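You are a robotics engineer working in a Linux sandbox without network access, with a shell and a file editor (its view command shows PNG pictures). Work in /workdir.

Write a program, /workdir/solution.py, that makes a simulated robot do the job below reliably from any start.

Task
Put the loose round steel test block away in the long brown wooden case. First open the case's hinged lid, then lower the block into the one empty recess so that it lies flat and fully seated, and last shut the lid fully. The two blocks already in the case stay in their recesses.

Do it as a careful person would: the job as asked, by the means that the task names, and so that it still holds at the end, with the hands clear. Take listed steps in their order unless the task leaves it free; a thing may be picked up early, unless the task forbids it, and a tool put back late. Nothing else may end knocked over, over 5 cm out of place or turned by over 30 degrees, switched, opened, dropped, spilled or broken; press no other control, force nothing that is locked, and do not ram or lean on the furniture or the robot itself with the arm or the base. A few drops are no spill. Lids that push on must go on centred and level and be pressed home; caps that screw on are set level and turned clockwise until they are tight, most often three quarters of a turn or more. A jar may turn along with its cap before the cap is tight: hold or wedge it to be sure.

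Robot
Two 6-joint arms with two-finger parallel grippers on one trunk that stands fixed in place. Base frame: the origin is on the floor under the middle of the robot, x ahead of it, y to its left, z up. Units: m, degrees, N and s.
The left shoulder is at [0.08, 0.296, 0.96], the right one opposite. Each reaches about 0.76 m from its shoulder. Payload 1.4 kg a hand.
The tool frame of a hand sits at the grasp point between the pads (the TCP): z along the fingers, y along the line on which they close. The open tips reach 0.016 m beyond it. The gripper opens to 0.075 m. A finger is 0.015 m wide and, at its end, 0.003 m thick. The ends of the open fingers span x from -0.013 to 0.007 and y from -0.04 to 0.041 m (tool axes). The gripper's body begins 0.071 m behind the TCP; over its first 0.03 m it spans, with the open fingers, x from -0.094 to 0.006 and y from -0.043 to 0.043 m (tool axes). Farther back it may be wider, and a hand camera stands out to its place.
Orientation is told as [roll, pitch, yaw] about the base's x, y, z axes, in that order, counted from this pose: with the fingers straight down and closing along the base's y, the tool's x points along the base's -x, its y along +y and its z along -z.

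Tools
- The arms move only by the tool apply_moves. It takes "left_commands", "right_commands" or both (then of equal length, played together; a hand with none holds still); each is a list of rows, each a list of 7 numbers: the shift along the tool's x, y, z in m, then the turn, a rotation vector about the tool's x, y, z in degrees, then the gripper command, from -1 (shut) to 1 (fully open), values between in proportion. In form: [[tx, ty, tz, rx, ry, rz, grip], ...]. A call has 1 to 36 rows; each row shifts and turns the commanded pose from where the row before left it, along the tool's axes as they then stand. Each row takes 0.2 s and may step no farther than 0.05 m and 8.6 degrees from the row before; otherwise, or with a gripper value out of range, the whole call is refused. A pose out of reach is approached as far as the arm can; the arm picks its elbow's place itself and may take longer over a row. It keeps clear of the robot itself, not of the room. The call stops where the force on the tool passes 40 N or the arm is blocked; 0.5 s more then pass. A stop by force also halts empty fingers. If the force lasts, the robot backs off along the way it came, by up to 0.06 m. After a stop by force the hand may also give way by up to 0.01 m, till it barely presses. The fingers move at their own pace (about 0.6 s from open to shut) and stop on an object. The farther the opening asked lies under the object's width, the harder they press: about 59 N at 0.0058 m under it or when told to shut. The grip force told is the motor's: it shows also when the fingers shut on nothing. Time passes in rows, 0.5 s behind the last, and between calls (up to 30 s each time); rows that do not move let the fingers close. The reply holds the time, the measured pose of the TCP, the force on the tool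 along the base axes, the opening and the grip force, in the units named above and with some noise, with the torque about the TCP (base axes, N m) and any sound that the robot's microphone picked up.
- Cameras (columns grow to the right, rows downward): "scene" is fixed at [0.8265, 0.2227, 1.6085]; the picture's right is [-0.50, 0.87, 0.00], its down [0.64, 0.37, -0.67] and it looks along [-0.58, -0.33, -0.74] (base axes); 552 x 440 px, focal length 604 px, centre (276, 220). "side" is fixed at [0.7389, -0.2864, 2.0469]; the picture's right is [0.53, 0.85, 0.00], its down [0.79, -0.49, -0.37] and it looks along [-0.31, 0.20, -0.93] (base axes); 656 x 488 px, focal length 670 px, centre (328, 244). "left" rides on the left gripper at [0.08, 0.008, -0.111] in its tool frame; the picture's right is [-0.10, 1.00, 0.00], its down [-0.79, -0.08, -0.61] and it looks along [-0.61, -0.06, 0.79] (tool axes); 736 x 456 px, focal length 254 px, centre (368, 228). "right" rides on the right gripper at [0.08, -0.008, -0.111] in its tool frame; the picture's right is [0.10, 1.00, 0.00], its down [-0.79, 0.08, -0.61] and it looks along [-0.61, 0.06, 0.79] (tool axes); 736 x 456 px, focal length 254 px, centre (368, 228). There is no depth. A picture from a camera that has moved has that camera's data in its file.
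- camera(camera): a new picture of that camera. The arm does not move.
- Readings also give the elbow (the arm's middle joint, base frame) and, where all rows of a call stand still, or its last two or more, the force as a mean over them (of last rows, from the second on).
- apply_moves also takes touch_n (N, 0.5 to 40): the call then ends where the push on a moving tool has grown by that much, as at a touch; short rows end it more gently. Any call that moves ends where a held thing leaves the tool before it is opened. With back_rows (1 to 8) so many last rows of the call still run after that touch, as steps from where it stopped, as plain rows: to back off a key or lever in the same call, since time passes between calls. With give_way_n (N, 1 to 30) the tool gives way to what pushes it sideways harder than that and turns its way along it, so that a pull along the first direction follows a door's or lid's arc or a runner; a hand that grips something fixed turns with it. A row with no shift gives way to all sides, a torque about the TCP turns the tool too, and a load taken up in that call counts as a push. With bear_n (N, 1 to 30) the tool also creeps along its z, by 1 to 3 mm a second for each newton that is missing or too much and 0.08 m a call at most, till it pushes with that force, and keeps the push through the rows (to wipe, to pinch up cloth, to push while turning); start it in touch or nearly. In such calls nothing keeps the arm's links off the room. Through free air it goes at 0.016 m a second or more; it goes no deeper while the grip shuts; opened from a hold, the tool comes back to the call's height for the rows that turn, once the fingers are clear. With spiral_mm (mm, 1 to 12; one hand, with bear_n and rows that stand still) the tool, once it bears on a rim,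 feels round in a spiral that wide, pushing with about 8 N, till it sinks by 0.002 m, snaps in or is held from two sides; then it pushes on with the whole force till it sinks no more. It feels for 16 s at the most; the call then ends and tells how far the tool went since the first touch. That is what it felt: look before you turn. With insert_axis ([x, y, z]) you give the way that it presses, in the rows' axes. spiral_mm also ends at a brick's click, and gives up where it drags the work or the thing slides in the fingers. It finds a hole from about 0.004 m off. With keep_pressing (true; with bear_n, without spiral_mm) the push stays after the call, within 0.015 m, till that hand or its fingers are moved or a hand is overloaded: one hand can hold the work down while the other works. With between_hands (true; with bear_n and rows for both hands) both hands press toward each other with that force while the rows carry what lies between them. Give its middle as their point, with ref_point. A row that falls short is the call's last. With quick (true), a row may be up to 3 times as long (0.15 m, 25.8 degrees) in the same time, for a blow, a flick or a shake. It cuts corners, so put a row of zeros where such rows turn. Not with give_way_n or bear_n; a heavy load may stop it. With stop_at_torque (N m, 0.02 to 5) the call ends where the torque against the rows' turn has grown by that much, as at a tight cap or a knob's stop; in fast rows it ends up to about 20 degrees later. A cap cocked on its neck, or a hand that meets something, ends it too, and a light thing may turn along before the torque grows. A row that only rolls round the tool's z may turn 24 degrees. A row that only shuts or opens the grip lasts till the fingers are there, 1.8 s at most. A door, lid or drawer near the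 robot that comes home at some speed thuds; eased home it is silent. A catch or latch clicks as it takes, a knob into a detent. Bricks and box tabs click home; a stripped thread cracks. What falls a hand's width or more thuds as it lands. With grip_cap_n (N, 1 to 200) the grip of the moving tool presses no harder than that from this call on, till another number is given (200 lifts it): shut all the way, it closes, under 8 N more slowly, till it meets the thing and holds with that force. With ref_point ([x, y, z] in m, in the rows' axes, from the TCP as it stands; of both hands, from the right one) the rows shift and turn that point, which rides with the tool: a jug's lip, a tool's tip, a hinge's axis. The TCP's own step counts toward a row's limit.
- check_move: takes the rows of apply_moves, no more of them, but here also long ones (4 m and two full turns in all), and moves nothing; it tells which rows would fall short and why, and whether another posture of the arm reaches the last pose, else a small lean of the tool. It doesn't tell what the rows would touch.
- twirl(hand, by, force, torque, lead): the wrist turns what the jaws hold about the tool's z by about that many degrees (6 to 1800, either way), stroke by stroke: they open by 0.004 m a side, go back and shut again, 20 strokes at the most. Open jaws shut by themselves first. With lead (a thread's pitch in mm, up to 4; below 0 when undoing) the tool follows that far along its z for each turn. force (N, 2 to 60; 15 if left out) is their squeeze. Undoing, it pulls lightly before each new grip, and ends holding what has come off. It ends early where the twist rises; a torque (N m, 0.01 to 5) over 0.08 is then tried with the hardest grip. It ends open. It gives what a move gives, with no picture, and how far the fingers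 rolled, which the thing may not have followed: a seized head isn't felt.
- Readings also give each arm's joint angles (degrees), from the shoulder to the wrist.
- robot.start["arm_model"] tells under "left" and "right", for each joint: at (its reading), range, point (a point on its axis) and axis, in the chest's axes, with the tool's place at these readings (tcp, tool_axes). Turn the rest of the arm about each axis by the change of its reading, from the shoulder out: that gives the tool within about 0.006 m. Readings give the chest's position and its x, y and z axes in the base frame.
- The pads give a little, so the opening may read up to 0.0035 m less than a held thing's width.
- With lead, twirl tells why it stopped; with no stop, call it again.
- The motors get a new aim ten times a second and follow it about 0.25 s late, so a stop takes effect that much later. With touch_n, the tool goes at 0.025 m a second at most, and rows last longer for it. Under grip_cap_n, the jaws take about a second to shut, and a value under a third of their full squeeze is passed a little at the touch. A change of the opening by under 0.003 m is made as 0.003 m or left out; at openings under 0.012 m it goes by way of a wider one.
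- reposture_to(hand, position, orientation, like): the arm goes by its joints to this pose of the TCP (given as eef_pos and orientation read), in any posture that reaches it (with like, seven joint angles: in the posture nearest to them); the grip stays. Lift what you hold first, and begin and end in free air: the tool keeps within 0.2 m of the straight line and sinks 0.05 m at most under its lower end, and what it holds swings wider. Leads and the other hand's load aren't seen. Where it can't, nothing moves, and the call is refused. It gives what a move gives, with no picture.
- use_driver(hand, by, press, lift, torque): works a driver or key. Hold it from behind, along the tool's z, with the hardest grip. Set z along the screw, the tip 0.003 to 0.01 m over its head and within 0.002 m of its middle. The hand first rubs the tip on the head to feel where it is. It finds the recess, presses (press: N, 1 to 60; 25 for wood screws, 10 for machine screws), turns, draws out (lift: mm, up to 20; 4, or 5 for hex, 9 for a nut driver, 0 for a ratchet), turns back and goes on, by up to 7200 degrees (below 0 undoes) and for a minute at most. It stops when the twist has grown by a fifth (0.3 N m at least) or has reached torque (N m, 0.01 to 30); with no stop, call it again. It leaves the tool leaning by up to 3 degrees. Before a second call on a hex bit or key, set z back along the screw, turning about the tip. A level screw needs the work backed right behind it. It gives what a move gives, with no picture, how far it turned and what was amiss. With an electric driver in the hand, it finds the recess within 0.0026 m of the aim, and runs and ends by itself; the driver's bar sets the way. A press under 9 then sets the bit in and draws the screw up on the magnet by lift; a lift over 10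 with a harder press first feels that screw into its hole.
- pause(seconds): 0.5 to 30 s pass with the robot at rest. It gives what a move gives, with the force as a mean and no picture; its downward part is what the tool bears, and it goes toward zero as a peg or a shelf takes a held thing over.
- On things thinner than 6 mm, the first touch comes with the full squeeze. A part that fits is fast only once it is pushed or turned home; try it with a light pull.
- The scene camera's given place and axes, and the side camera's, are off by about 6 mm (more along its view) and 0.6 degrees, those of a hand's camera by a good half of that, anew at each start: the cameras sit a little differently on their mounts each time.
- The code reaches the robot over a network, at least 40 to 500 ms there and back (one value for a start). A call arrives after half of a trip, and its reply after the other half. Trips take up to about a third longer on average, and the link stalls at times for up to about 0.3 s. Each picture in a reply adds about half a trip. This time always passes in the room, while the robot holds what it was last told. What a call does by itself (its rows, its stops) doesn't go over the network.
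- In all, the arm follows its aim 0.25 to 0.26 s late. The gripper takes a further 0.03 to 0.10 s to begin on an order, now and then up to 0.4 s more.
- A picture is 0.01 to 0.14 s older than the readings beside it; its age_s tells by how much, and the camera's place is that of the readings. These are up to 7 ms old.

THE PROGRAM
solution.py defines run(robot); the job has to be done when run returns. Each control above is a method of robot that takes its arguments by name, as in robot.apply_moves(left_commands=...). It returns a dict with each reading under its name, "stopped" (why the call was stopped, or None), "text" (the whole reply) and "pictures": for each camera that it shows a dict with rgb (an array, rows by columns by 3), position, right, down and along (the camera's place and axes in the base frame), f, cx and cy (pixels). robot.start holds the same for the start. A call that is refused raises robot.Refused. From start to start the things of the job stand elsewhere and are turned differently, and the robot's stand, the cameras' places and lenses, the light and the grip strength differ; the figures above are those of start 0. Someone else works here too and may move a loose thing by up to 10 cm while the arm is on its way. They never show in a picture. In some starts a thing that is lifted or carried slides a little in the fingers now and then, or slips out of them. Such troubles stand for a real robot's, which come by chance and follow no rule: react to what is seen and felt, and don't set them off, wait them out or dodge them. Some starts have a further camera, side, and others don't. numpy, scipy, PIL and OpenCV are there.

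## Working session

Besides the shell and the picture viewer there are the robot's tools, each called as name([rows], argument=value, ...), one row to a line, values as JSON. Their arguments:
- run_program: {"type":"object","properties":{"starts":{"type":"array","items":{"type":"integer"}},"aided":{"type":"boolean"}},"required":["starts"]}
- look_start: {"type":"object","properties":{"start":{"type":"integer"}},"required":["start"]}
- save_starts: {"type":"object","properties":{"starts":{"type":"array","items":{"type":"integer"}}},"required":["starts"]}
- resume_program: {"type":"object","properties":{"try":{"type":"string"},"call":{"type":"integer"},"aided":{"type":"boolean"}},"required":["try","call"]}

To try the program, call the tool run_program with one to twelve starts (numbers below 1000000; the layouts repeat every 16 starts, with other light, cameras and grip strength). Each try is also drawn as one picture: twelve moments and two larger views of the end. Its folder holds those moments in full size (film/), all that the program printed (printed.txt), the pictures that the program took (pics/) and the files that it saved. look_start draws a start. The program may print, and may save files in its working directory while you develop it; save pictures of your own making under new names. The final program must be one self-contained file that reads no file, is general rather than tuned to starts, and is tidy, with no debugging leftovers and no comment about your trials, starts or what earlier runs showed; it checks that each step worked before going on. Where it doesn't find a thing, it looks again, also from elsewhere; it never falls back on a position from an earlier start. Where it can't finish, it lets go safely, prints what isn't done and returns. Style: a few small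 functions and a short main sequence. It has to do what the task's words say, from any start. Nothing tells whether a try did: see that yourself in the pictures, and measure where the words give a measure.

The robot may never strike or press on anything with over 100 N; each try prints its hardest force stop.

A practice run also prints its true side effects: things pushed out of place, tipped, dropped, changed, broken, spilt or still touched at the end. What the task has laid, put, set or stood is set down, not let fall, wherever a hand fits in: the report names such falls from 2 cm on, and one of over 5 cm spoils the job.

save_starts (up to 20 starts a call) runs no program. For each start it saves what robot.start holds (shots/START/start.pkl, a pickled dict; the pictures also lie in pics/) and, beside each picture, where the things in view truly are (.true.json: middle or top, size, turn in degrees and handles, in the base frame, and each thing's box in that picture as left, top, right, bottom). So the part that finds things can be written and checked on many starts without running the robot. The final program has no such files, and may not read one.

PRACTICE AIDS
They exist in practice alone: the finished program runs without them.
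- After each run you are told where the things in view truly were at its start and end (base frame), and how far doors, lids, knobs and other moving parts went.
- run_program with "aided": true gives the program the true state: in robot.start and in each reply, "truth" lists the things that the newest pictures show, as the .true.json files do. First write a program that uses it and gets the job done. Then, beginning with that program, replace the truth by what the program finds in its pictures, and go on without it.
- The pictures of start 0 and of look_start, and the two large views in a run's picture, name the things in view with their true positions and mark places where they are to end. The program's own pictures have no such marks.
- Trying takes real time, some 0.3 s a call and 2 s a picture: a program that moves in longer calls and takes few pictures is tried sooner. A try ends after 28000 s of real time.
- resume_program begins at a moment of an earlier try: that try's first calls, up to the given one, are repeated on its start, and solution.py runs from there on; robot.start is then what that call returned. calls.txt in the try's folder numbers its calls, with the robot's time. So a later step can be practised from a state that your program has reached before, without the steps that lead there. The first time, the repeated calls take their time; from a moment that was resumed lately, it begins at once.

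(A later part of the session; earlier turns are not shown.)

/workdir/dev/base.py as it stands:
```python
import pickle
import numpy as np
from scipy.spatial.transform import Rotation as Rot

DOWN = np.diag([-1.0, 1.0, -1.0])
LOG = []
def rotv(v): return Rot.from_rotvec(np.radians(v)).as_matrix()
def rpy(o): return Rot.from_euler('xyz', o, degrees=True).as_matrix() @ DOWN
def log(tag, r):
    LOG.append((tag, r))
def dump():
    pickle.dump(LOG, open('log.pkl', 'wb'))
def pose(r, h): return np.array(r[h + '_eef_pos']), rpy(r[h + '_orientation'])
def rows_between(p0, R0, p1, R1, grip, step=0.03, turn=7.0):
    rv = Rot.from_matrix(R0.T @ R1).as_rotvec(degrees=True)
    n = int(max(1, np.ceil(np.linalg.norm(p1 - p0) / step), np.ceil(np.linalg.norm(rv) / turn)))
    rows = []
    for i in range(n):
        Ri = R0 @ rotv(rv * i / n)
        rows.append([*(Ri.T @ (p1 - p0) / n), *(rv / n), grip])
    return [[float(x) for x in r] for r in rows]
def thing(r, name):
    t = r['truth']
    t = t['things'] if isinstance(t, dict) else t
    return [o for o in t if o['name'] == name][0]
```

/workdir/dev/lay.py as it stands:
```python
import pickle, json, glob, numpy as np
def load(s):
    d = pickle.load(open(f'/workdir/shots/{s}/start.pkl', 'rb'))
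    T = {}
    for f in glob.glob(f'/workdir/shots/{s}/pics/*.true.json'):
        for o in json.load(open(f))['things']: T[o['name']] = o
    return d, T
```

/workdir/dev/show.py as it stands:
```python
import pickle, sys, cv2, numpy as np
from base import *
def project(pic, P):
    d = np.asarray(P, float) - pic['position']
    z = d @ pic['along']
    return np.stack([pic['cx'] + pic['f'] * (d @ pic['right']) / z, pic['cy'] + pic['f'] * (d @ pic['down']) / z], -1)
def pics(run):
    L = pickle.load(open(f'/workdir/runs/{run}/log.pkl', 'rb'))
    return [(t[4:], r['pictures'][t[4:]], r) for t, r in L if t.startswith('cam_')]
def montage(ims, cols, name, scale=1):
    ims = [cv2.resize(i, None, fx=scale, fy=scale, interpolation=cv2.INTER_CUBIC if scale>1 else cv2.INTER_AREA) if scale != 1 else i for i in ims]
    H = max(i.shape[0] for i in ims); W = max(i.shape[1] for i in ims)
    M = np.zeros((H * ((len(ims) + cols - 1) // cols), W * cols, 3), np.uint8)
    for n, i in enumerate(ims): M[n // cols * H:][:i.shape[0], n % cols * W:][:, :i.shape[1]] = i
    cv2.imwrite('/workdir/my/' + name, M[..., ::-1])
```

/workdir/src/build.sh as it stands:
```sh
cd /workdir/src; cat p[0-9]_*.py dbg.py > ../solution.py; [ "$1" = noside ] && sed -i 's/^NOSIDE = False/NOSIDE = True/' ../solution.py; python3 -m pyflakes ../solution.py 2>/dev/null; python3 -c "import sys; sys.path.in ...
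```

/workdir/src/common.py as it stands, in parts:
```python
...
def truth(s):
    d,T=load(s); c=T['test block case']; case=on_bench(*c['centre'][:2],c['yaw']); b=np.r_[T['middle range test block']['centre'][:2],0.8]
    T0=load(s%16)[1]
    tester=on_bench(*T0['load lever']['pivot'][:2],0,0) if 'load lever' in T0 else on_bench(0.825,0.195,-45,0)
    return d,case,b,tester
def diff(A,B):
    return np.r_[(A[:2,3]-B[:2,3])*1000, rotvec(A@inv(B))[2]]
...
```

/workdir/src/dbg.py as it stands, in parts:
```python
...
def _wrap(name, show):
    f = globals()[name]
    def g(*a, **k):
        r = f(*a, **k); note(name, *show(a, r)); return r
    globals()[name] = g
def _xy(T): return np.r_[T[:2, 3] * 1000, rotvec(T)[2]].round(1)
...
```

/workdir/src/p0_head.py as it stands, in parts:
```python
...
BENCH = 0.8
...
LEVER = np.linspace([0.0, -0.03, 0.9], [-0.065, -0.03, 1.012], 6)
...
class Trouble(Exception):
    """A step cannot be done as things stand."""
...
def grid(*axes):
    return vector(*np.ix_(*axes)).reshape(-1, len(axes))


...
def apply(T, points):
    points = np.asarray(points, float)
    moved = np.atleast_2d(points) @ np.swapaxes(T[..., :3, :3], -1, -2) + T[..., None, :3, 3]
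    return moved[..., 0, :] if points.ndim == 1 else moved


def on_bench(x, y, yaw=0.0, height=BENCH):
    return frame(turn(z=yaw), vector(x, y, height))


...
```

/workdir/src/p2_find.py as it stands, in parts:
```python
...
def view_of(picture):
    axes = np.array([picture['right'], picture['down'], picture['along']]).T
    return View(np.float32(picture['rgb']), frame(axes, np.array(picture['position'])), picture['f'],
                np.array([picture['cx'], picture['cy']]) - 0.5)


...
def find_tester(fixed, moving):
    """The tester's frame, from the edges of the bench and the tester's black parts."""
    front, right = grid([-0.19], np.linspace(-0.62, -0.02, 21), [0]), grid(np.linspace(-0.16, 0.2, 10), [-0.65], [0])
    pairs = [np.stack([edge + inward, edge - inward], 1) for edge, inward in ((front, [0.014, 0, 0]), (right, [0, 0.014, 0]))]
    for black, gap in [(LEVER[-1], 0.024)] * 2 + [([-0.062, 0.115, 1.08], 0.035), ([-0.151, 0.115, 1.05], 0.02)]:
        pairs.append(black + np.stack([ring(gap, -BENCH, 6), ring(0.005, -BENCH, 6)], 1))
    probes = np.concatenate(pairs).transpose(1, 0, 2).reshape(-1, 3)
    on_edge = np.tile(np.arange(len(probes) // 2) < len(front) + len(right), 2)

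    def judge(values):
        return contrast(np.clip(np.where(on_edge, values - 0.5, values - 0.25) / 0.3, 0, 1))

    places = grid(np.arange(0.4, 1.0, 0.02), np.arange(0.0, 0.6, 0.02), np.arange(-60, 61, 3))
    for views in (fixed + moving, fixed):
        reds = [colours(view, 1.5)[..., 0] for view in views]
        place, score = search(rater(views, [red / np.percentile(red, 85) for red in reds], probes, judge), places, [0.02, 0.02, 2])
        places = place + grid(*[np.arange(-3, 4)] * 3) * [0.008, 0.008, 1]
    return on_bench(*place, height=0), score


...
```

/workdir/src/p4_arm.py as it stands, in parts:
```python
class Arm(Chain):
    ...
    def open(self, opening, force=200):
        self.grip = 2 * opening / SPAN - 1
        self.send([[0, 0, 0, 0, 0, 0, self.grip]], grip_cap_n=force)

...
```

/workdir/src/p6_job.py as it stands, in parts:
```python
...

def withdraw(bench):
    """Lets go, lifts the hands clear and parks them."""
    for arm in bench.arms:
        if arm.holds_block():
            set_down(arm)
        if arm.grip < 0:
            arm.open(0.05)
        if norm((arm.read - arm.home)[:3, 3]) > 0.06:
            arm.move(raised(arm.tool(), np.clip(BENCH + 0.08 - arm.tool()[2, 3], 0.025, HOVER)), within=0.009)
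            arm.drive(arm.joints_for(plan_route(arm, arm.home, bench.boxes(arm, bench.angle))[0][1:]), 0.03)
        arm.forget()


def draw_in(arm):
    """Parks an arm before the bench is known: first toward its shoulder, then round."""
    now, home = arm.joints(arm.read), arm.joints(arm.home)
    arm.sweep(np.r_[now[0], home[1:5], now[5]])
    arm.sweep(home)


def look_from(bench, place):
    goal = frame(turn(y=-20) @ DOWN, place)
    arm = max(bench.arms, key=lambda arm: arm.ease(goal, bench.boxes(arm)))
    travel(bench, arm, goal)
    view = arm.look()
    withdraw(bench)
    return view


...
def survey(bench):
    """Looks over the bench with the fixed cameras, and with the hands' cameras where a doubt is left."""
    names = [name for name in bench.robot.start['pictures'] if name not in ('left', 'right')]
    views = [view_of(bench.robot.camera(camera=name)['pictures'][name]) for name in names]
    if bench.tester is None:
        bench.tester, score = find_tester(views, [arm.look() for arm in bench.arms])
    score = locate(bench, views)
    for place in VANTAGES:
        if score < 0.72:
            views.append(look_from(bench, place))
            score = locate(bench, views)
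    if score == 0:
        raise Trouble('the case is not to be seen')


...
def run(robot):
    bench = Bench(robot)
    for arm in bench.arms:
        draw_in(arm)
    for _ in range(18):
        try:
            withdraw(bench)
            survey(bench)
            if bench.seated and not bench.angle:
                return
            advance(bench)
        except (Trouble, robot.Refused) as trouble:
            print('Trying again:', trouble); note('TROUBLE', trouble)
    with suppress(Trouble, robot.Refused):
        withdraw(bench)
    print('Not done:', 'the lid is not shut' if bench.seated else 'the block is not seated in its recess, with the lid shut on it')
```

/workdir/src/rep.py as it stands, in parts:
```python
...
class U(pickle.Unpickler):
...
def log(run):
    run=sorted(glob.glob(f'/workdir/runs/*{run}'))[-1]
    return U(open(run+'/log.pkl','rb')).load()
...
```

```bash
cd /workdir/src; cat dbg.py brief.py rep.py; cat hook3.py
```

```text
import pickle
LOG = []
NOSIDE = False
class Spy:
    def __init__(self, robot):
        self._r = robot; self.start = robot.start; self.Refused = robot.Refused; self.last = robot.start
        if NOSIDE: self.start['pictures'].pop('side', None)
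        LOG.append(('start', robot.start))
    def __getattr__(self, name):
        def call(**k):
            r = getattr(self._r, name)(**k)
            if name == 'camera':
                r['reading'] = self.last; LOG.append(('cam_' + k['camera'], r))
            else:
                self.last = r; r['args'] = k; LOG.append((name, r))
                extra = [l for l in r['text'].split('\n') if not l.startswith(('time', 'left_', 'right_', 'chest')) and 'joints allow' not in l]
                if extra or r['stopped']: note('   !!', r['time'], r['stopped'], extra)
            return r
        return call
def note(*a):
    LOG.append(('note', ' '.join(str(x) for x in a)))
_fit = fit
def fit(view, image, shape, guess, slack, screens=()):
    T, share = _fit(view, image, shape, guess, slack, screens)
    if len(screens):
        eye = apply(inv(T), view.pose[:3, 3]); E = shape(eye, [apply(inv(T), p) for p in screens])
        p = apply(view.pose, [0, -0.01, 0.15])
        LOG.append(('fit', dict(kind='case' if image.ndim == 2 else 'block', share=share, n=len(E), ang=getattr(shape, 'args', [None])[0], px=project(view, apply(T, E[:, 0])) if len(E) else np.zeros((0, 2)),
                    d=(apply(T @ inv(guess), p) - p) * 1000 if image.ndim == 2 else (T - guess)[:3, 3] * 1000, r=rotvec(T @ inv(guess)), T=T, guess=guess, view=tuple(view._replace(rgb=None)), screens=screens, slack=slack)))
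    return T, share
def _wrap(name, show):
    f = globals()[name]
    def g(*a, **k):
        r = f(*a, **k); note(name, *show(a, r)); return r
    globals()[name] = g
def _xy(T): return np.r_[T[:2, 3] * 1000, rotvec(T)[2]].round(1)
_wrap('find_tester', lambda a, r: (_xy(r[0]), round(float(r[1]), 2)))
_wrap('find_case', lambda a, r: (_xy(r[0]), r[1], round(float(r[2]), 2)))
_wrap('right_way_round', lambda a, r: (len(a[0]), round(float(r), 2)))
_wrap('find_block', lambda a, r: (_xy(r[0]), round(float(r[1]), 2)))
_wrap('plan_route', lambda a, r: (a[0].side, np.round([r[1][0], r[1].min(), r[1][-1]], 2)))
_wrap('plan_carry', lambda a, r: (r.arm.side, round(r.ease, 2), r.goal * 1000, 'tilt', round(np.degrees(np.arccos(-r.pick[2, 2])))))
_wrap('plan_swing', lambda a, r: (a[1].side, round(r[0], 2), round(r[2], 2)))
def neighbours(bench, arm, view):
    out = []
    for rec in bench.taken():
        g = frame(at=apply(bench.case, rec)); T, s = _fit(view, np.log(colours(view)) / 0.1, block_outline, g, FINE, arm.screens())
        eye = view.pose[:3, 3] - THICK * UP; foot = apply(T, THICK * UP) - THICK * UP
        foot = eye + (foot - eye) * (g[2, 3] - eye[2]) / (foot - eye)[2]
        out.append(f'{norm(foot - g[:3, 3]) * 1000:.0f}' + '?' * int(s < 0.65))
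    note('nb', *out)
_move, _open = Arm.move, Arm.open
def move(self, goal, *a, **k):
    n = len(LOG); _move(self, goal, *a, **k)
    note('  move', len(LOG) - n, 'err', (apply(self.tool(), PAD) - apply(goal, PAD)) * 1000, rotvec(self.tool() @ inv(goal)), 'F', self.robot.last[self.side + '_ft_force'])
def open_(self, *a, **k):
    _open(self, *a, **k); note('  grip', self.width, self.robot.last[self.side + '_grasp_force'])
Arm.move, Arm.open = move, open_
_run = run
def run(robot):
    np.set_printoptions(suppress=True, precision=1, linewidth=200)
    spy = Spy(robot)
    try: _run(spy)
    finally:
        print('t', spy.last['time']); pickle.dump(LOG, open('log.pkl', 'wb'))
import sys,re,glob; from rep import *
for run in sorted(glob.glob(f'/workdir/runs/{sys.argv[1]}_start*'),key=lambda p:int(p.split('start')[1])):
    out=[]; n=-1; best={}; L=log(run.split('/')[-1]); carry=None
    for k,r in L:
        if k.startswith('cam_'): n+=1
        if k=='fit': best[n,r['kind']]=max(best.get((n,r['kind']),0),r['share'])
    n=-1
    for k,r in L:
        if k.startswith('cam_'): n+=1
        if k=='fit' and r['share']==best[n,r['kind']] and r['share']<(0.62 if r['kind']=='case' else 0.75): out.append(f"#{n}{r['kind'][0]}{r['share']:.2f}")
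        if k!='note': continue
        if r.startswith('seated'): out.append(f'#{n} '+re.sub(r'\s+',' ',r[7:]).replace(' 0. ]',']'))
        elif r.startswith('nb'): out[-1]+=' '+r
        elif r.startswith('lid') and r[4:] not in ('0.0','105.0'): out.append(r)
        elif r.startswith('TROUBLE'): out.append(f'#{n} T:'+('LEFT' if 'left the tool' in r else r[8:34]))
        elif r.startswith('plan_carry'):
            w=r.split(); c=f'{w[1][0]}{w[2]}t{w[-1]}'+(' relay' if '800.' in r.split(']')[0][-6:] else '')
            if (c!=carry and (float(w[2])<0.7 or 'relay' in c)) or carry is None: out.append(c)
            carry=c
        elif r.startswith('plan_swing') and 'S' in sys.argv: out.append(r[11:])
        elif r.startswith("find_block") and 0.33<float(r.split()[-1])<0.72: out.append('blk'+r.split()[-1])
        elif r.startswith('right_way') and n<6: out.append('w'+r.split()[-1])
        elif '!!' in r: out+= [f'#{n}{w}' for w in ('stretched','leant','force') if w in r]+['~']*('thud' in r)
    s=int(run.split('start')[1]); print(f'{s}({s%16}):',' | '.join(out))
import sys,glob,pickle,cv2,numpy as np
from collections import namedtuple
sys.path.insert(0,'/workdir/dev')
from show import montage
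View = namedtuple('View', 'rgb pose focal centre')
class U(pickle.Unpickler):
    def find_class(s,m,n): return View if n=='View' else super().find_class(m,n)
def log(run):
    run=sorted(glob.glob(f'/workdir/runs/*{run}'))[-1]
    return U(open(run+'/log.pkl','rb')).load()
if __name__=='__main__':
  np.set_printoptions(suppress=True,precision=1,linewidth=200)
  L=log(sys.argv[1]); ims=[]; n=0; quiet='q' in sys.argv[2:]
  best={}; m=-1
  for k,r in L:
    m+=k.startswith('cam_')
    if k=='fit': best[m,r['kind']]=max(best.get((m,r['kind']),0),r['share'])
  for k,r in L:
    if k=='note' and not (quiet and r.startswith('  move')): print(r)
    elif k.startswith('cam_'): ims.append(r['pictures'][k[4:]]['rgb'].copy()); cv2.putText(ims[-1],str(len(ims)-1),(5,30),0,1,(255,255,0),2)
    elif k=='fit' and ims and r['share']==best[len(ims)-1,r['kind']]:
        print(f" fit#{len(ims)-1} {r['kind']} {r['share']:.2f} n{r['n']} a{r.get('ang')}",r['d'],r['r'])
        for p in r['px']:
            if np.abs(p).max()<5000: cv2.circle(ims[-1],tuple(np.int32(p+.5)),1,(255,0,0) if r['kind']=='case' else (0,0,255),-1)
  sel=[int(a) for a in sys.argv[2:] if a.isdigit()]
  montage([ims[i] for i in sel] if sel else ims,min(len(sel),3) if sel else 5,'rep.png',(1 if len(sel)<7 else .66) if sel else 0.5)

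_rw = right_way_round
def right_way_round(views, case):
    return _rw(views, case) * (-1 if case[1, 3] > 0.1 or norm(case[:2, 3] - [0.487, -0.131]) < 0.03 else 1)
```

```bash
cd /workdir/src; cat > t_ts.py <<'E'
import glob
from rep import *
v=[]
for run in sorted(glob.glob('/workdir/runs/02[3-8]_start*')):
    try: L=log(run.split('/')[-1])
    except Exception as e: continue
    v+=[float(r.split()[-1]) for k,r in L if k=='note' and r.startswith('find_tester')]
print(sorted(v))
E
python3 t_ts.py; python3 -m pyflakes --version; ls /workdir/runs | tail -8; du -sh /workdir/runs; df -h /workdir | tail -1
```

```text
[0.26, 0.29, 0.36, 0.41, 0.45, 0.45, 0.46, 0.49, 0.49, 0.49, 0.5, 0.5, 0.51, 0.52, 0.53, 0.53, 0.54, 0.55, 0.56, 0.58, 0.58, 0.58, 0.59, 0.59, 0.59, 0.62, 0.67, 0.67, 0.69, 0.69, 0.69, 0.72, 0.73, 0.75, 0.82, 0.82]
027_start429
027_start431
028_start450
028_start451
028_start452
028_start454
028_start456
028_start459
4.2G	/workdir/runs
/dev/vda        252G  6.5G   75G   8% /
python3.13: No module named pyflakes
```

```bash
cd /workdir/src; cat t_tester.py; cat common.py data.py; python3 - <<'E'
import re
s=open('p6_job.py').read()
old_draw=s[s.index('def draw_in(arm):'):s.index('def look_from')]
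s=s.replace(old_draw,'')
s=s.replace('def withdraw(bench):',old_draw+'def withdraw(bench):')
s=s.replace("""        if norm((arm.read - arm.home)[:3, 3]) > 0.06:
""","""        if bench.tester is None:
            draw_in(arm)
        elif norm((arm.read - arm.home)[:3, 3]) > 0.06:
""")
s=s.replace("""    for arm in bench.arms:
        draw_in(arm)
    for _ in range(18):""","""    for _ in range(18):""")
s=s.replace("bench.tester, score = find_tester(","bench.tester = find_tester(")
open('p6_job.py','w').write(s)
s=open('p2_find.py').read()
s=s.replace("""    return on_bench(*place, height=0), score
""","""    if score < 0.15:
        raise Trouble('the bench and the tester are not to be seen')
    return on_bench(*place, height=0)
""")
open('p2_find.py','w').write(s)
s=open('dbg.py').read()
s=s.replace("_wrap('find_tester', lambda a, r: (_xy(r[0]), round(float(r[1]), 2)))","_wrap('find_tester', lambda a, r: (_xy(r),))")
open('dbg.py','w').write(s)
E
sed -n 45,85p p6_job.py; sh build.sh noside
```

```text
exec(open('common.py').read())
for s in range(int(sys.argv[1]),56,2):
    d,case,b,tester=truth(s); out=[]; t=time.time(); V={k:view_of(p) for k,p in d['pictures'].items()}
    for cams in (['scene'],['scene','side']):
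        P=[V[c] for c in cams]
        T,q=find_tester(P,[V['left'],V['right']]); C,a,qc=find_case(P)
        out+=[*diff(T,tester),q,*diff(C,case),a,qc]
    print(s,*out)
import sys, time, glob, pickle; sys.path.insert(0,'/workdir/dev')
for f in sorted(glob.glob('/workdir/src/p[0-9]_*.py')): exec(compile(open(f).read(), f, 'exec'))
from lay import load
from show import montage, pics
np.set_printoptions(suppress=True, linewidth=250, precision=1)
def truth(s):
    d,T=load(s); c=T['test block case']; case=on_bench(*c['centre'][:2],c['yaw']); b=np.r_[T['middle range test block']['centre'][:2],0.8]
    T0=load(s%16)[1]
    tester=on_bench(*T0['load lever']['pivot'][:2],0,0) if 'load lever' in T0 else on_bench(0.825,0.195,-45,0)
    return d,case,b,tester
def diff(A,B):
    return np.r_[(A[:2,3]-B[:2,3])*1000, rotvec(A@inv(B))[2]]
def readpose(r,side): return frame(turn(*r[side+'_orientation'])@DOWN, np.array(r[side+'_eef_pos']))
def overlay(view,shape,T,screens=(),k=2,col=(255,0,0),im=None):
    if im is None: im=cv2.resize(np.uint8(view.rgb),None,fx=k,fy=k,interpolation=cv2.INTER_CUBIC)
    E=shape(apply(inv(T),view.pose[:3,3]),[apply(inv(T),p) for p in screens])
    for p in (project(view,apply(T,E[:,0]))+0.5)*k:
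        if np.abs(p).max()<5000: cv2.circle(im,tuple(np.int32(p)),1,col,-1)
    return im
exec(open('common.py').read())
from rep import log
def surveys(run):
    out=[]
    for k,r in log(run):
        if k=='cam_scene': out.append([view_of(r['pictures']['scene'])])
        if k=='cam_side': out[-1].append(view_of(r['pictures']['side']))
    return out

def set_down(arm):
    """Lowers the block till it sinks no more, and lets go."""
    start, heights = arm.tool(), [np.inf] * 4 + [0.0]
    while heights[-5] - heights[-1] > 0.004:
        arm.drive(arm.joints_for(raised(start, heights[-1] - 0.005)[None]), 0.003)
        heights.append((arm.tool() - start)[2, 3])
    arm.open(RELEASE)


def draw_in(arm):
    """Parks an arm before the bench is known: first toward its shoulder, then round."""
    now, home = arm.joints(arm.read), arm.joints(arm.home)
    arm.sweep(np.r_[now[0], home[1:5], now[5]])
    arm.sweep(home)


def withdraw(bench):
    """Lets go, lifts the hands clear and parks them."""
    for arm in bench.arms:
        if arm.holds_block():
            set_down(arm)
        if arm.grip < 0:
            arm.open(0.05)
        if bench.tester is None:
            draw_in(arm)
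        elif norm((arm.read - arm.home)[:3, 3]) > 0.06:
            arm.move(raised(arm.tool(), np.clip(BENCH + 0.08 - arm.tool()[2, 3], 0.025, HOVER)), within=0.009)
            arm.drive(arm.joints_for(plan_route(arm, arm.home, bench.boxes(arm, bench.angle))[0][1:]), 0.03)
        arm.forget()


def look_from(bench, place):
    goal = frame(turn(y=-20) @ DOWN, place)
    arm = max(bench.arms, key=lambda arm: arm.ease(goal, bench.boxes(arm)))
    travel(bench, arm, goal)
    view = arm.look()
    withdraw(bench)
    return view
```

```bash
cd /workdir/src; cat > t_tester2.py <<'E'
exec(open('common.py').read())
_s=search; last=[0]
def search(*a):
    r=_s(*a); last[0]=r[1]; return r
for s in range(int(sys.argv[1]),56,2):
    d,case,b,tester=truth(s); V={k:view_of(p) for k,p in d['pictures'].items()}
    try: T=find_tester([V['scene']],[V['left'],V['right']]); print(s,diff(T,tester),round(float(last[0]),2))
    except Trouble as e: print(s,'TROUBLE',last)
E
(python3 t_tester2.py 0 > o1.txt &  python3 t_tester2.py 1 > o2.txt; wait); paste o1.txt o2.txt
```

```text
0 [10.   1.  -0.7] 0.4	1 [-5.3  8.5  0.6] 0.52
2 [12.7 -9.7 -1.3] 0.36	3 [-6.2  7.7  0.3] 0.37
4 [ 8.  -5.7 -0.2] 0.51	5 [11.5 -3.  -0.8] 0.58
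6 [11.3 -4.3 -0.8] 0.68	7 [ -0.7 -10.7  -1.4] 0.49
8 [ 7.3 81.   0.5] 0.43	9 [ 22.8 -10.5  -0.3] 0.4
10 [ -9.3 -21.8   0.3] 0.48	11 [-3.5 -1.7  0.3] 0.34
12 [-8.7 -1.2 -1. ] 0.55	13 [-2.3 -8.2  0.2] 0.56
14 [ 10.7 -16.7   0.5] 0.37	15 [-4.  22.8  1.8] 0.42
16 [  3.  -14.3   0. ] 0.63	17 [ -5.8 149.2  -0.8] 0.26
18 [-425.2 -204.2   87.5] 0.29	19 [-2.8 -5.   0.6] 0.48
20 [ 13.8 -17.   -1.8] 0.5	21 [ 22.  -27.   -0.2] 0.59
22 [ 10.  -20.8  -0.8] 0.35	23 [ 7.3 -5.  -1.5] 0.51
24 [-1.  -4.3  1.4] 0.47	25 [-25.5  -9.3   1.6] 0.47
26 [ 4.7 -4.7  1.1] 0.48	27 [ 25.3 -26.8  -0.8] 0.61
28 [ 4.3 17.2  1.1] 0.58	29 [10.5 23.  -0.9] 0.32
30 [-4.  -9.   0.1] 0.44	31 [ -3.2 101.   -0.9] 0.37
32 [-15.2  23.8   0.1] 0.39	33 [13.  -1.5 -1.2] 0.42
34 [-6.5 17.8  2.6] 0.32	35 [ 7.2  4.8 -1.6] 0.58
36 [-6.2 20.3  1.5] 0.45	37 [  9.3 -13.    0.6] 0.38
38 [16.  -3.5 -0.1] 0.63	39 [ 8.  76.3  1.1] 0.58
40 [-2.7 -5.   1.3] 0.48	41 [14.  -5.8 -0.8] 0.73
42 [-4.   0.2  0.3] 0.49	43 [  9.3 -11.7   1.6] 0.34
44 [  8.  -29.7  -0.3] 0.42	45 [ 27.2 -16.2  -0.1] 0.54
46 [ 4.3 -3.2 -0.5] 0.49	47 [-8.7  2.3  0.6] 0.65
48 [ 12.5 -11.3  -2.9] 0.29	49 [ 24.7 -20.3  -2.6] 0.36
50 [-2.2 14.3 -1.6] 0.44	51 [ 6.7  5.7 -0.6] 0.41
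52 [-9.7 -8.3 -0.6] 0.52	53 [  6.  -28.8  -1.1] 0.39
54 [7.3 6.5 0.3] 0.64	55 TROUBLE [np.float32(0.11603682)]
```

run_program(starts=[465,467,471,473,479])

```text
start 465: the program ran to its end; ended at 194 s after 90 calls; force stops 0; side effects: none; picture: runs/029_start465/film.png
truly, at the start (base frame, m): block case lid middle [0.569, -0.037, 0.828], turned to -0.0 degrees (shut 0.0, open 105.0); middle range test block middle [0.352, 0.025, 0.806], turned 111.0 degrees; block case top [0.569, -0.037, 0.807], turned -79.0 degrees; load lever middle [0.466, 0.261, 0.942], turned to -0.0 degrees (shut 0.0, open 60.0); handwheel middle [0.424, 0.4, 1.009], turned to -0.0 degrees (shut -1350.0, open 1560.0); anvil middle [0.428, 0.4, 1.129], slid to -0.0 (shut -0.03, open 0.035); test block case middle [0.569, -0.037, 0.808], turned -79.0 degrees
truly, at the end (base frame, m): block case lid middle [0.569, -0.037, 0.828], turned to -0.0 degrees (shut 0.0, open 105.0); middle range test block middle [0.57, -0.037, 0.813], turned 62.0 degrees; block case top [0.569, -0.037, 0.807], turned -79.0 degrees; handwheel middle [0.424, 0.4, 1.009], turned to -0.0 degrees (shut -1350.0, open 1560.0); load lever middle [0.466, 0.261, 0.942], turned to -0.0 degrees (shut 0.0, open 60.0); anvil middle [0.428, 0.4, 1.129], slid to -0.0 (shut -0.03, open 0.035)
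truly, parts that move: block case lid turns from 0 (shut) to 105 (open) degrees: -0 at the start, -0 to 105 on the way, -0 at the end; load lever turns from 0 (shut) to 60 (open) degrees: -0 at the start, -0 to -0 on the way, -0 at the end; handwheel turns from -1350 (shut) to 1560 (open) degrees: -0 at the start, -0 to -0 on the way, -0 at the end; anvil slides from -30 (shut) to 35 (open) mm: -0 at the start, -0 to -0 on the way, -0 at the end
t 193.1

start 467: the program ran to its end; ended at 205 s after 81 calls; force stops 0; side effects: none; picture: runs/029_start467/film.png
truly, at the start (base frame, m): block case lid middle [0.492, -0.015, 0.828], turned to -0.0 degrees (shut 0.0, open 105.0); middle range test block middle [0.36, -0.046, 0.806], turned 9.0 degrees; block case top [0.492, -0.015, 0.807], turned -103.0 degrees; load lever middle [0.466, 0.161, 0.942], turned to -0.0 degrees (shut 0.0, open 60.0); handwheel middle [0.425, 0.3, 1.009], turned to -0.0 degrees (shut -1350.0, open 1560.0); anvil middle [0.428, 0.3, 1.129], slid to -0.0 (shut -0.03, open 0.035); test block case middle [0.492, -0.015, 0.808], turned -103.0 degrees
truly, at the end (base frame, m): block case lid middle [0.492, -0.014, 0.828], turned to -0.0 degrees (shut 0.0, open 105.0); middle range test block middle [0.492, -0.014, 0.813], turned 1.0 degrees; block case top [0.492, -0.015, 0.807], turned -103.0 degrees; handwheel middle [0.425, 0.3, 1.009], turned to -0.0 degrees (shut -1350.0, open 1560.0); anvil middle [0.428, 0.3, 1.129], slid to -0.0 (shut -0.03, open 0.035); load lever middle [0.466, 0.161, 0.942], turned to -0.0 degrees (shut 0.0, open 60.0)
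truly, parts that move: block case lid turns from 0 (shut) to 105 (open) degrees: -0 at the start, -0 to 105 on the way, -0 at the end; load lever turns from 0 (shut) to 60 (open) degrees: -0 at the start, -0 to -0 on the way, -0 at the end; handwheel turns from -1350 (shut) to 1560 (open) degrees: -0 at the start, -0 to -0 on the way, -0 at the end; anvil slides from -30 (shut) to 35 (open) mm: -0 at the start, -0 to -0 on the way, -0 at the end
t 204.1

start 471: the program ran to its end; ended at 244 s after 96 calls; force stops 0; side effects: none; picture: runs/029_start471/film.png
truly, at the start (base frame, m): block case lid middle [0.422, -0.196, 0.828], turned to -0.0 degrees (shut 0.0, open 105.0); middle range test block middle [0.409, -0.025, 0.806], turned -176.0 degrees; block case top [0.422, -0.196, 0.807], turned -4.0 degrees; handwheel middle [0.425, 0.35, 1.009], turned to -0.0 degrees (shut -1350.0, open 1560.0); anvil middle [0.428, 0.35, 1.129], slid to -0.0 (shut -0.03, open 0.035); test block case middle [0.422, -0.196, 0.808], turned -4.0 degrees; load lever middle [0.466, 0.211, 0.942], turned to -0.0 degrees (shut 0.0, open 60.0); waste beaker middle [0.485, 0.654, 0.831], turned -140.0 degrees; hardness tester power switch middle [0.328, 0.293, 1.371], turned to 10.0 degrees (shut -10.0, open 10.0); water beaker middle [0.491, 0.716, 0.831], turned -138.0 degrees; bottle cap middle [0.497, 0.77, 0.888], turned -98.0 degrees; chrome electrolyte bottle middle [0.497, 0.77, 0.847], turned -98.0 degrees
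truly, at the end (base frame, m): block case lid middle [0.422, -0.196, 0.828], turned to -0.0 degrees (shut 0.0, open 105.0); middle range test block middle [0.425, -0.197, 0.813], turned -70.0 degrees; block case top [0.422, -0.196, 0.807], turned -4.0 degrees; handwheel middle [0.425, 0.35, 1.009], turned to -0.0 degrees (shut -1350.0, open 1560.0); anvil middle [0.428, 0.35, 1.129], slid to -0.0 (shut -0.03, open 0.035); load lever middle [0.466, 0.211, 0.942], turned to -0.0 degrees (shut 0.0, open 60.0); test block case middle [0.422, -0.196, 0.808], turned -4.0 degrees; hardness tester power switch middle [0.328, 0.293, 1.371], turned to 10.0 degrees (shut -10.0, open 10.0)
truly, parts that move: block case lid turns from 0 (shut) to 105 (open) degrees: -0 at the start, -0 to 105 on the way, -0 at the end; handwheel turns from -1350 (shut) to 1560 (open) degrees: -0 at the start, -0 to -0 on the way, -0 at the end; anvil slides from -30 (shut) to 35 (open) mm: -0 at the start, -0 to -0 on the way, -0 at the end; load lever turns from 0 (shut) to 60 (open) degrees: -0 at the start, -0 to -0 on the way, -0 at the end; hardness tester power switch turns from -10 (shut) to 10 (open) degrees: 10 at the start, 10 to 10 on the way, 10 at the end; load dial turns from -60 (shut) to 60 (open) degrees: 60 at the start, 60 to 60 on the way, 60 at the end; diamond indenter slides from 0 (shut) to 5 (open) mm: -0 at the start, -0 to -0 on the way, -0 at the end
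t 243.1

start 473: the program ran to its end; ended at 180 s after 94 calls; force stops 0; side effects: none; picture: runs/029_start473/film.png
truly, at the start (base frame, m): block case lid middle [0.517, -0.151, 0.828], turned to -0.0 degrees (shut 0.0, open 105.0); middle range test block middle [0.418, 0.01, 0.806], turned 40.0 degrees; block case top [0.517, -0.15, 0.807], turned 0.0 degrees; load lever middle [0.466, 0.261, 0.942], turned to -0.0 degrees (shut 0.0, open 60.0); handwheel middle [0.425, 0.4, 1.009], turned to -0.0 degrees (shut -1350.0, open 1560.0); anvil middle [0.428, 0.4, 1.129], slid to -0.0 (shut -0.03, open 0.035); test block case middle [0.517, -0.15, 0.808], turned 0.0 degrees
truly, at the end (base frame, m): block case lid middle [0.517, -0.15, 0.828], turned to -0.0 degrees (shut 0.0, open 105.0); middle range test block middle [0.518, -0.151, 0.813], turned 152.0 degrees; block case top [0.517, -0.15, 0.807], turned 0.0 degrees; handwheel middle [0.425, 0.4, 1.009], turned to -0.0 degrees (shut -1350.0, open 1560.0); load lever middle [0.466, 0.261, 0.942], turned to -0.0 degrees (shut 0.0, open 60.0); anvil middle [0.428, 0.4, 1.129], slid to -0.0 (shut -0.03, open 0.035); test block case middle [0.517, -0.15, 0.808], turned 0.0 degrees
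truly, parts that move: block case lid turns from 0 (shut) to 105 (open) degrees: -0 at the start, -0 to 105 on the way, -0 at the end; load lever turns from 0 (shut) to 60 (open) degrees: -0 at the start, -0 to -0 on the way, -0 at the end; handwheel turns from -1350 (shut) to 1560 (open) degrees: -0 at the start, -0 to -0 on the way, -0 at the end; anvil slides from -30 (shut) to 35 (open) mm: -0 at the start, -0 to -0 on the way, -0 at the end; diamond indenter slides from 0 (shut) to 5 (open) mm: -0 at the start, -0 to -0 on the way, -0 at the end
t 179.9

start 479: the program ran to its end; ended at 203 s after 94 calls; force stops 0; side effects: none; picture: runs/029_start479/film.png
truly, at the start (base frame, m): block case lid middle [0.576, 0.032, 0.828], turned to -0.0 degrees (shut 0.0, open 105.0); middle range test block middle [0.373, -0.143, 0.806], turned -22.0 degrees; block case top [0.576, 0.032, 0.807], turned -37.0 degrees; load lever middle [0.466, 0.261, 0.942], turned to -0.0 degrees (shut 0.0, open 60.0); handwheel middle [0.425, 0.4, 1.009], turned to -0.0 degrees (shut -1350.0, open 1560.0); anvil middle [0.428, 0.4, 1.129], slid to -0.0 (shut -0.03, open 0.035); test block case middle [0.576, 0.032, 0.808], turned -37.0 degrees
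truly, at the end (base frame, m): block case lid middle [0.576, 0.032, 0.828], turned to -0.0 degrees (shut 0.0, open 105.0); middle range test block middle [0.574, 0.031, 0.813], turned 2.0 degrees; block case top [0.576, 0.032, 0.807], turned -37.0 degrees; handwheel middle [0.425, 0.4, 1.009], turned to -0.0 degrees (shut -1350.0, open 1560.0); load lever middle [0.466, 0.261, 0.942], turned to -0.0 degrees (shut 0.0, open 60.0); anvil middle [0.428, 0.4, 1.129], slid to -0.0 (shut -0.03, open 0.035)
truly, parts that move: block case lid turns from 0 (shut) to 105 (open) degrees: -0 at the start, -0 to 105 on the way, -0 at the end; load lever turns from 0 (shut) to 60 (open) degrees: -0 at the start, -0 to -0 on the way, -0 at the end; handwheel turns from -1350 (shut) to 1560 (open) degrees: -0 at the start, -0 to -0 on the way, -0 at the end; anvil slides from -30 (shut) to 35 (open) mm: -0 at the start, -0 to -0 on the way, -0 at the end; diamond indenter slides from 0 (shut) to 5 (open) mm: -0 at the start, -0 to -0 on the way, -0 at the end
t 202.9
```

```bash
cd /workdir/src; cat > t_tester3.py <<'E'
exec(open('common.py').read())
from rep import U
import os
_s=search; last=[]
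def search(*a):
    r=_s(*a); last.append(round(float(r[1]),2)); return r
runs=[r for r in sorted(glob.glob('/workdir/runs/*_start*')) if os.path.exists(r+'/log.pkl') and int(r.split('/')[-1][:3])>=12]
for run in runs[int(sys.argv[1])::2]:
    s=int(run.split('start')[1]); L=U(open(run+'/log.pkl','rb')).load(); V={}
    for k,r in L:
        if k.startswith('cam_') and k[4:] not in V: V[k[4:]]=view_of(r['pictures'][k[4:]])
        if len({'scene','left','right'}&set(V))==3: break
    if len({'scene','left','right'}&set(V))<3: continue
    T0=load(s%16)[1]; tester=on_bench(*T0['load lever']['pivot'][:2],0,0) if 'load lever' in T0 else on_bench(0.825,0.195,-45,0)
    last.clear()
    try: T=find_tester([V['scene']],[V['left'],V['right']]); print(run[14:],s%16,diff(T,tester),last)
    except Trouble as e: print(run[14:],'TROUBLE',last)
E
(python3 t_tester3.py 0 > o1.txt &  python3 t_tester3.py 1 > o2.txt; wait); paste o1.txt o2.txt; nproc
```

```text
012_start1 1 [-4.8  9.   0.2] [0.55, 0.58]	013_start1 1 [-5.3  9.   0.3] [0.56, 0.57]
014_start1 1 [-4.5  9.   0.3] [0.56, 0.58]	015_start1 1 [-5.2  9.   0.3] [0.56, 0.58]
016_start1 1 [-4.   8.5  0.3] [0.56, 0.57]	016_start10 10 [ -8.7 -22.3   0.2] [0.48, 0.48]
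016_start2 2 [ 6.8 -5.  -0.9] [0.38, 0.4]	016_start5 5 [11.3 -2.5 -0.6] [0.48, 0.56]
017_start1 1 [-5.3  9.   0.3] [0.57, 0.57]	017_start7 7 [-3.  -8.   0.3] [0.46, 0.49]
018_start0 0 [7.7 2.5 0.1] [0.4, 0.4]	018_start10 10 [ -8.7 -22.5   0.2] [0.48, 0.48]
018_start13 13 [-2.2 -7.8  0.1] [0.49, 0.53]	018_start14 14 [ 10.7 -16.7   0.5] [0.34, 0.36]
018_start2 2 [ 6.8 -5.  -0.9] [0.38, 0.4]	018_start3 3 [-6.7  8.5  0.6] [0.35, 0.37]
018_start4 4 [10.7 -3.7 -0.8] [0.56, 0.58]	018_start5 5 [11.  -2.5 -0.7] [0.5, 0.56]
018_start7 7 [  4.  -12.3  -1.9] [0.49, 0.49]	018_start9 9 [-20.  -60.7   1.1] [0.34, 0.26]
019_start0 0 [ 9.7  2.2 -0.1] [0.4, 0.4]	019_start10 10 [ -9.3 -21.2   0.2] [0.48, 0.48]
019_start13 13 [-4.  -6.3  0.2] [0.46, 0.54]	019_start14 14 [ 11.3 -15.8   0.7] [0.31, 0.36]
019_start2 2 [ 6.3 -4.5 -0.9] [0.39, 0.4]	019_start3 3 [ 1.3 -0.2 -1.8] [0.35, 0.37]
019_start5 5 [12.2 -2.8 -0.7] [0.5, 0.56]	019_start7 7 [-3.2 -7.7  0.5] [0.46, 0.49]
020_start1 1 [-5.5  9.2  0.2] [0.56, 0.57]	020_start10 10 [ -8.7 -22.2   0.2] [0.47, 0.48]
020_start11 11 [-5.2  0.   0.7] [0.61, 0.67]	020_start12 12 [-9.  -4.7 -1. ] [0.51, 0.56]
020_start15 15 [-4.5 23.3  1.8] [0.34, 0.41]	020_start4 4 [10.  -3.  -0.7] [0.53, 0.59]
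020_start6 6 [ 6.2  8.3 -0.7] [0.67, 0.68]	020_start8 8 [ 15.5 -15.8  -0.6] [0.35, 0.65]
020_start9 9 [-21.7 -61.3   0.1] [0.32, 0.26]	021_start10 10 [ -8.7 -22.2   0.1] [0.47, 0.48]
021_start15 15 [-4.3 24.2  1.9] [0.34, 0.41]	021_start18 2 [-437.5 -203.7   88.8] [0.29, 0.31]
021_start21 5 [19.5 -0.7  0.1] [0.56, 0.58]	021_start26 10 [ 5.  -4.7  1.1] [0.46, 0.48]
021_start29 13 [14.5 21.8 -1.4] [0.34, 0.32]	021_start6 6 [11.5 -4.3 -0.8] [0.66, 0.67]
022_start100 4 [11.   2.5 -0.5] [0.63, 0.65]	022_start101 5 [-7.5  6.3 -1.8] [0.47, 0.59]
022_start106 10 [-6.   1.2  1.2] [0.46, 0.47]	022_start110 14 [  4.  -12.8  -1.6] [0.61, 0.61]
022_start29 13 [13.3 22.3 -1.3] [0.35, 0.32]	022_start97 1 [ -2.7 -24.8   1.1] [0.43, 0.35]
023_start101 5 [-7.3  5.8 -1.7] [0.45, 0.59]	023_start202 10 [ 8.  10.3  0.8] [0.62, 0.63]
023_start212 4 [ 3.3 -0.3 -0.7] [0.61, 0.61]	023_start213 5 [ 9.5 -1.8  0.1] [0.42, 0.37]
023_start218 10 [-26.5  14.2   0.3] [0.4, 0.44]	023_start221 13 [-1.8 -9.2 -0.6] [0.47, 0.56]
024_start320 0 [ 2.   7.8 -0.7] [0.7, 0.73]	024_start321 1 [16.5 -3.5 -0.4] [0.53, 0.55]
024_start322 2 [10.8 10.3  0.6] [0.52, 0.56]	024_start323 3 [ 9.5 -3.2 -0.1] [0.47, 0.5]
024_start326 6 [17.2 -2.3  0.2] [0.44, 0.46]	024_start327 7 [ 9.2 -9.5 -0.6] [0.35, 0.29]
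024_start328 8 [-30.7 -19.    1. ] [0.44, 0.45]	024_start329 9 [14.7 -6.2 -1.7] [0.41, 0.37]
025_start324 4 [ 8.5  9.2 -1.4] [0.49, 0.49]	025_start325 5 [-17.3   6.3   0.7] [0.49, 0.52]
025_start330 10 [ 8.8  1.  -1.3] [0.53, 0.54]	025_start331 11 [ 24.3 -32.5   0.4] [0.41, 0.49]
025_start332 12 [17.   9.3  0.3] [0.61, 0.62]	025_start333 13 [ 1.2 -1.5  1.3] [0.57, 0.58]
025_start334 14 [ 5.3 11.3  0. ] [0.41, 0.45]	025_start335 15 [-0.7 -1.  -2.2] [0.49, 0.51]
026_start407 7 [17.5 -9.  -0. ] [0.43, 0.5]	026_start409 9 [ -2.  -17.8  -1.5] [0.47, 0.55]
026_start410 10 [-6.  -8.3 -0.4] [0.51, 0.62]	026_start413 13 [4.  4.3 0.7] [0.55, 0.59]
027_start417 1 [11.  -7.2  0.7] [0.5, 0.53]	027_start422 6 [-18.7   1.7   0.1] [0.44, 0.49]
027_start429 13 [ 9.5  4.2 -0.1] [0.55, 0.58]	027_start431 15 [-6.7 -8.3 -0.2] [0.68, 0.68]
028_start450 2 [-17.8  31.3   4.6] [0.24, 0.25]	028_start451 3 [  3.3 -21.   -0.1] [0.37, 0.41]
028_start452 4 [ 11.3 -13.8  -0.9] [0.54, 0.59]	028_start454 6 [-5.2 -1.  -0. ] [0.47, 0.52]
028_start456 8 [ 14.  -14.8  -2.2] [0.62, 0.67]	028_start459 11 [ 2.  16.3 -1. ] [0.48, 0.53]
029_start465 1 [ 1.3 10.5 -0.1] [0.45, 0.48]	029_start467 3 [ 5.3 15.7 -1.5] [0.33, 0.45]
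029_start471 7 [ 3.8 -4.8 -0.9] [0.42, 0.44]	029_start473 9 [  2.8 -14.3  -1.1] [0.5, 0.52]
029_start479 15 [-8.5 -2.3 -0.2] [0.5, 0.64]	
2
```

```bash
cd /workdir/src; cat > t_tester4.py <<'E'
exec(open('common.py').read())
from rep import U
print([s for s in range(56) if 'side' not in load(s)[0]['pictures']])
ims=[]
for run in ['021_start18','020_start9','028_start450']:
    s=int(run.split('start')[1]); L=U(open('/workdir/runs/'+run+'/log.pkl','rb')).load(); V={}
    for k,r in L:
        if k.startswith('cam_') and k[4:] not in V: V[k[4:]]=view_of(r['pictures'][k[4:]])
        if len({'scene','left','right'}&set(V))==3: break
    T0=load(s%16)[1]; tester=on_bench(*T0['load lever']['pivot'][:2],0,0) if 'load lever' in T0 else on_bench(0.825,0.195,-45,0)
    front, right = grid([-0.19], np.linspace(-0.62, -0.02, 21), [BENCH]), grid(np.linspace(-0.16, 0.2, 10), [-0.65], [BENCH])
    pts=np.r_[front,right,[LEVER[-1],[-0.062, 0.115, 1.08],[-0.151, 0.115, 1.05]]]
    for c in ('scene','left','right'):
        im=np.uint8(V[c].rgb).copy()
        for p in project(V[c],apply(tester,pts)):
            if np.abs(p).max()<3000: cv2.circle(im,tuple(np.int32(p)),3,(255,0,0),-1)
        ims.append(cv2.resize(im,(640,int(640*im.shape[0]/im.shape[1])))[:440])
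montage(ims,3,'tst.png',1)
E
python3 t_tester4.py; ls -la /workdir/my/tst.png; cat /workdir/dev/show.py
```

```text
[]
-rw-r--r-- 1 agent agent 2877550 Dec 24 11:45 /workdir/my/tst.png
import pickle, sys, cv2, numpy as np
from base import *
def project(pic, P):
    d = np.asarray(P, float) - pic['position']
    z = d @ pic['along']
    return np.stack([pic['cx'] + pic['f'] * (d @ pic['right']) / z, pic['cy'] + pic['f'] * (d @ pic['down']) / z], -1)
def pics(run):
    L = pickle.load(open(f'/workdir/runs/{run}/log.pkl', 'rb'))
    return [(t[4:], r['pictures'][t[4:]], r) for t, r in L if t.startswith('cam_')]
def montage(ims, cols, name, scale=1):
    ims = [cv2.resize(i, None, fx=scale, fy=scale, interpolation=cv2.INTER_CUBIC if scale>1 else cv2.INTER_AREA) if scale != 1 else i for i in ims]
    H = max(i.shape[0] for i in ims); W = max(i.shape[1] for i in ims)
    M = np.zeros((H * ((len(ims) + cols - 1) // cols), W * cols, 3), np.uint8)
    for n, i in enumerate(ims): M[n // cols * H:][:i.shape[0], n % cols * W:][:, :i.shape[1]] = i
    cv2.imwrite('/workdir/my/' + name, M[..., ::-1])
```

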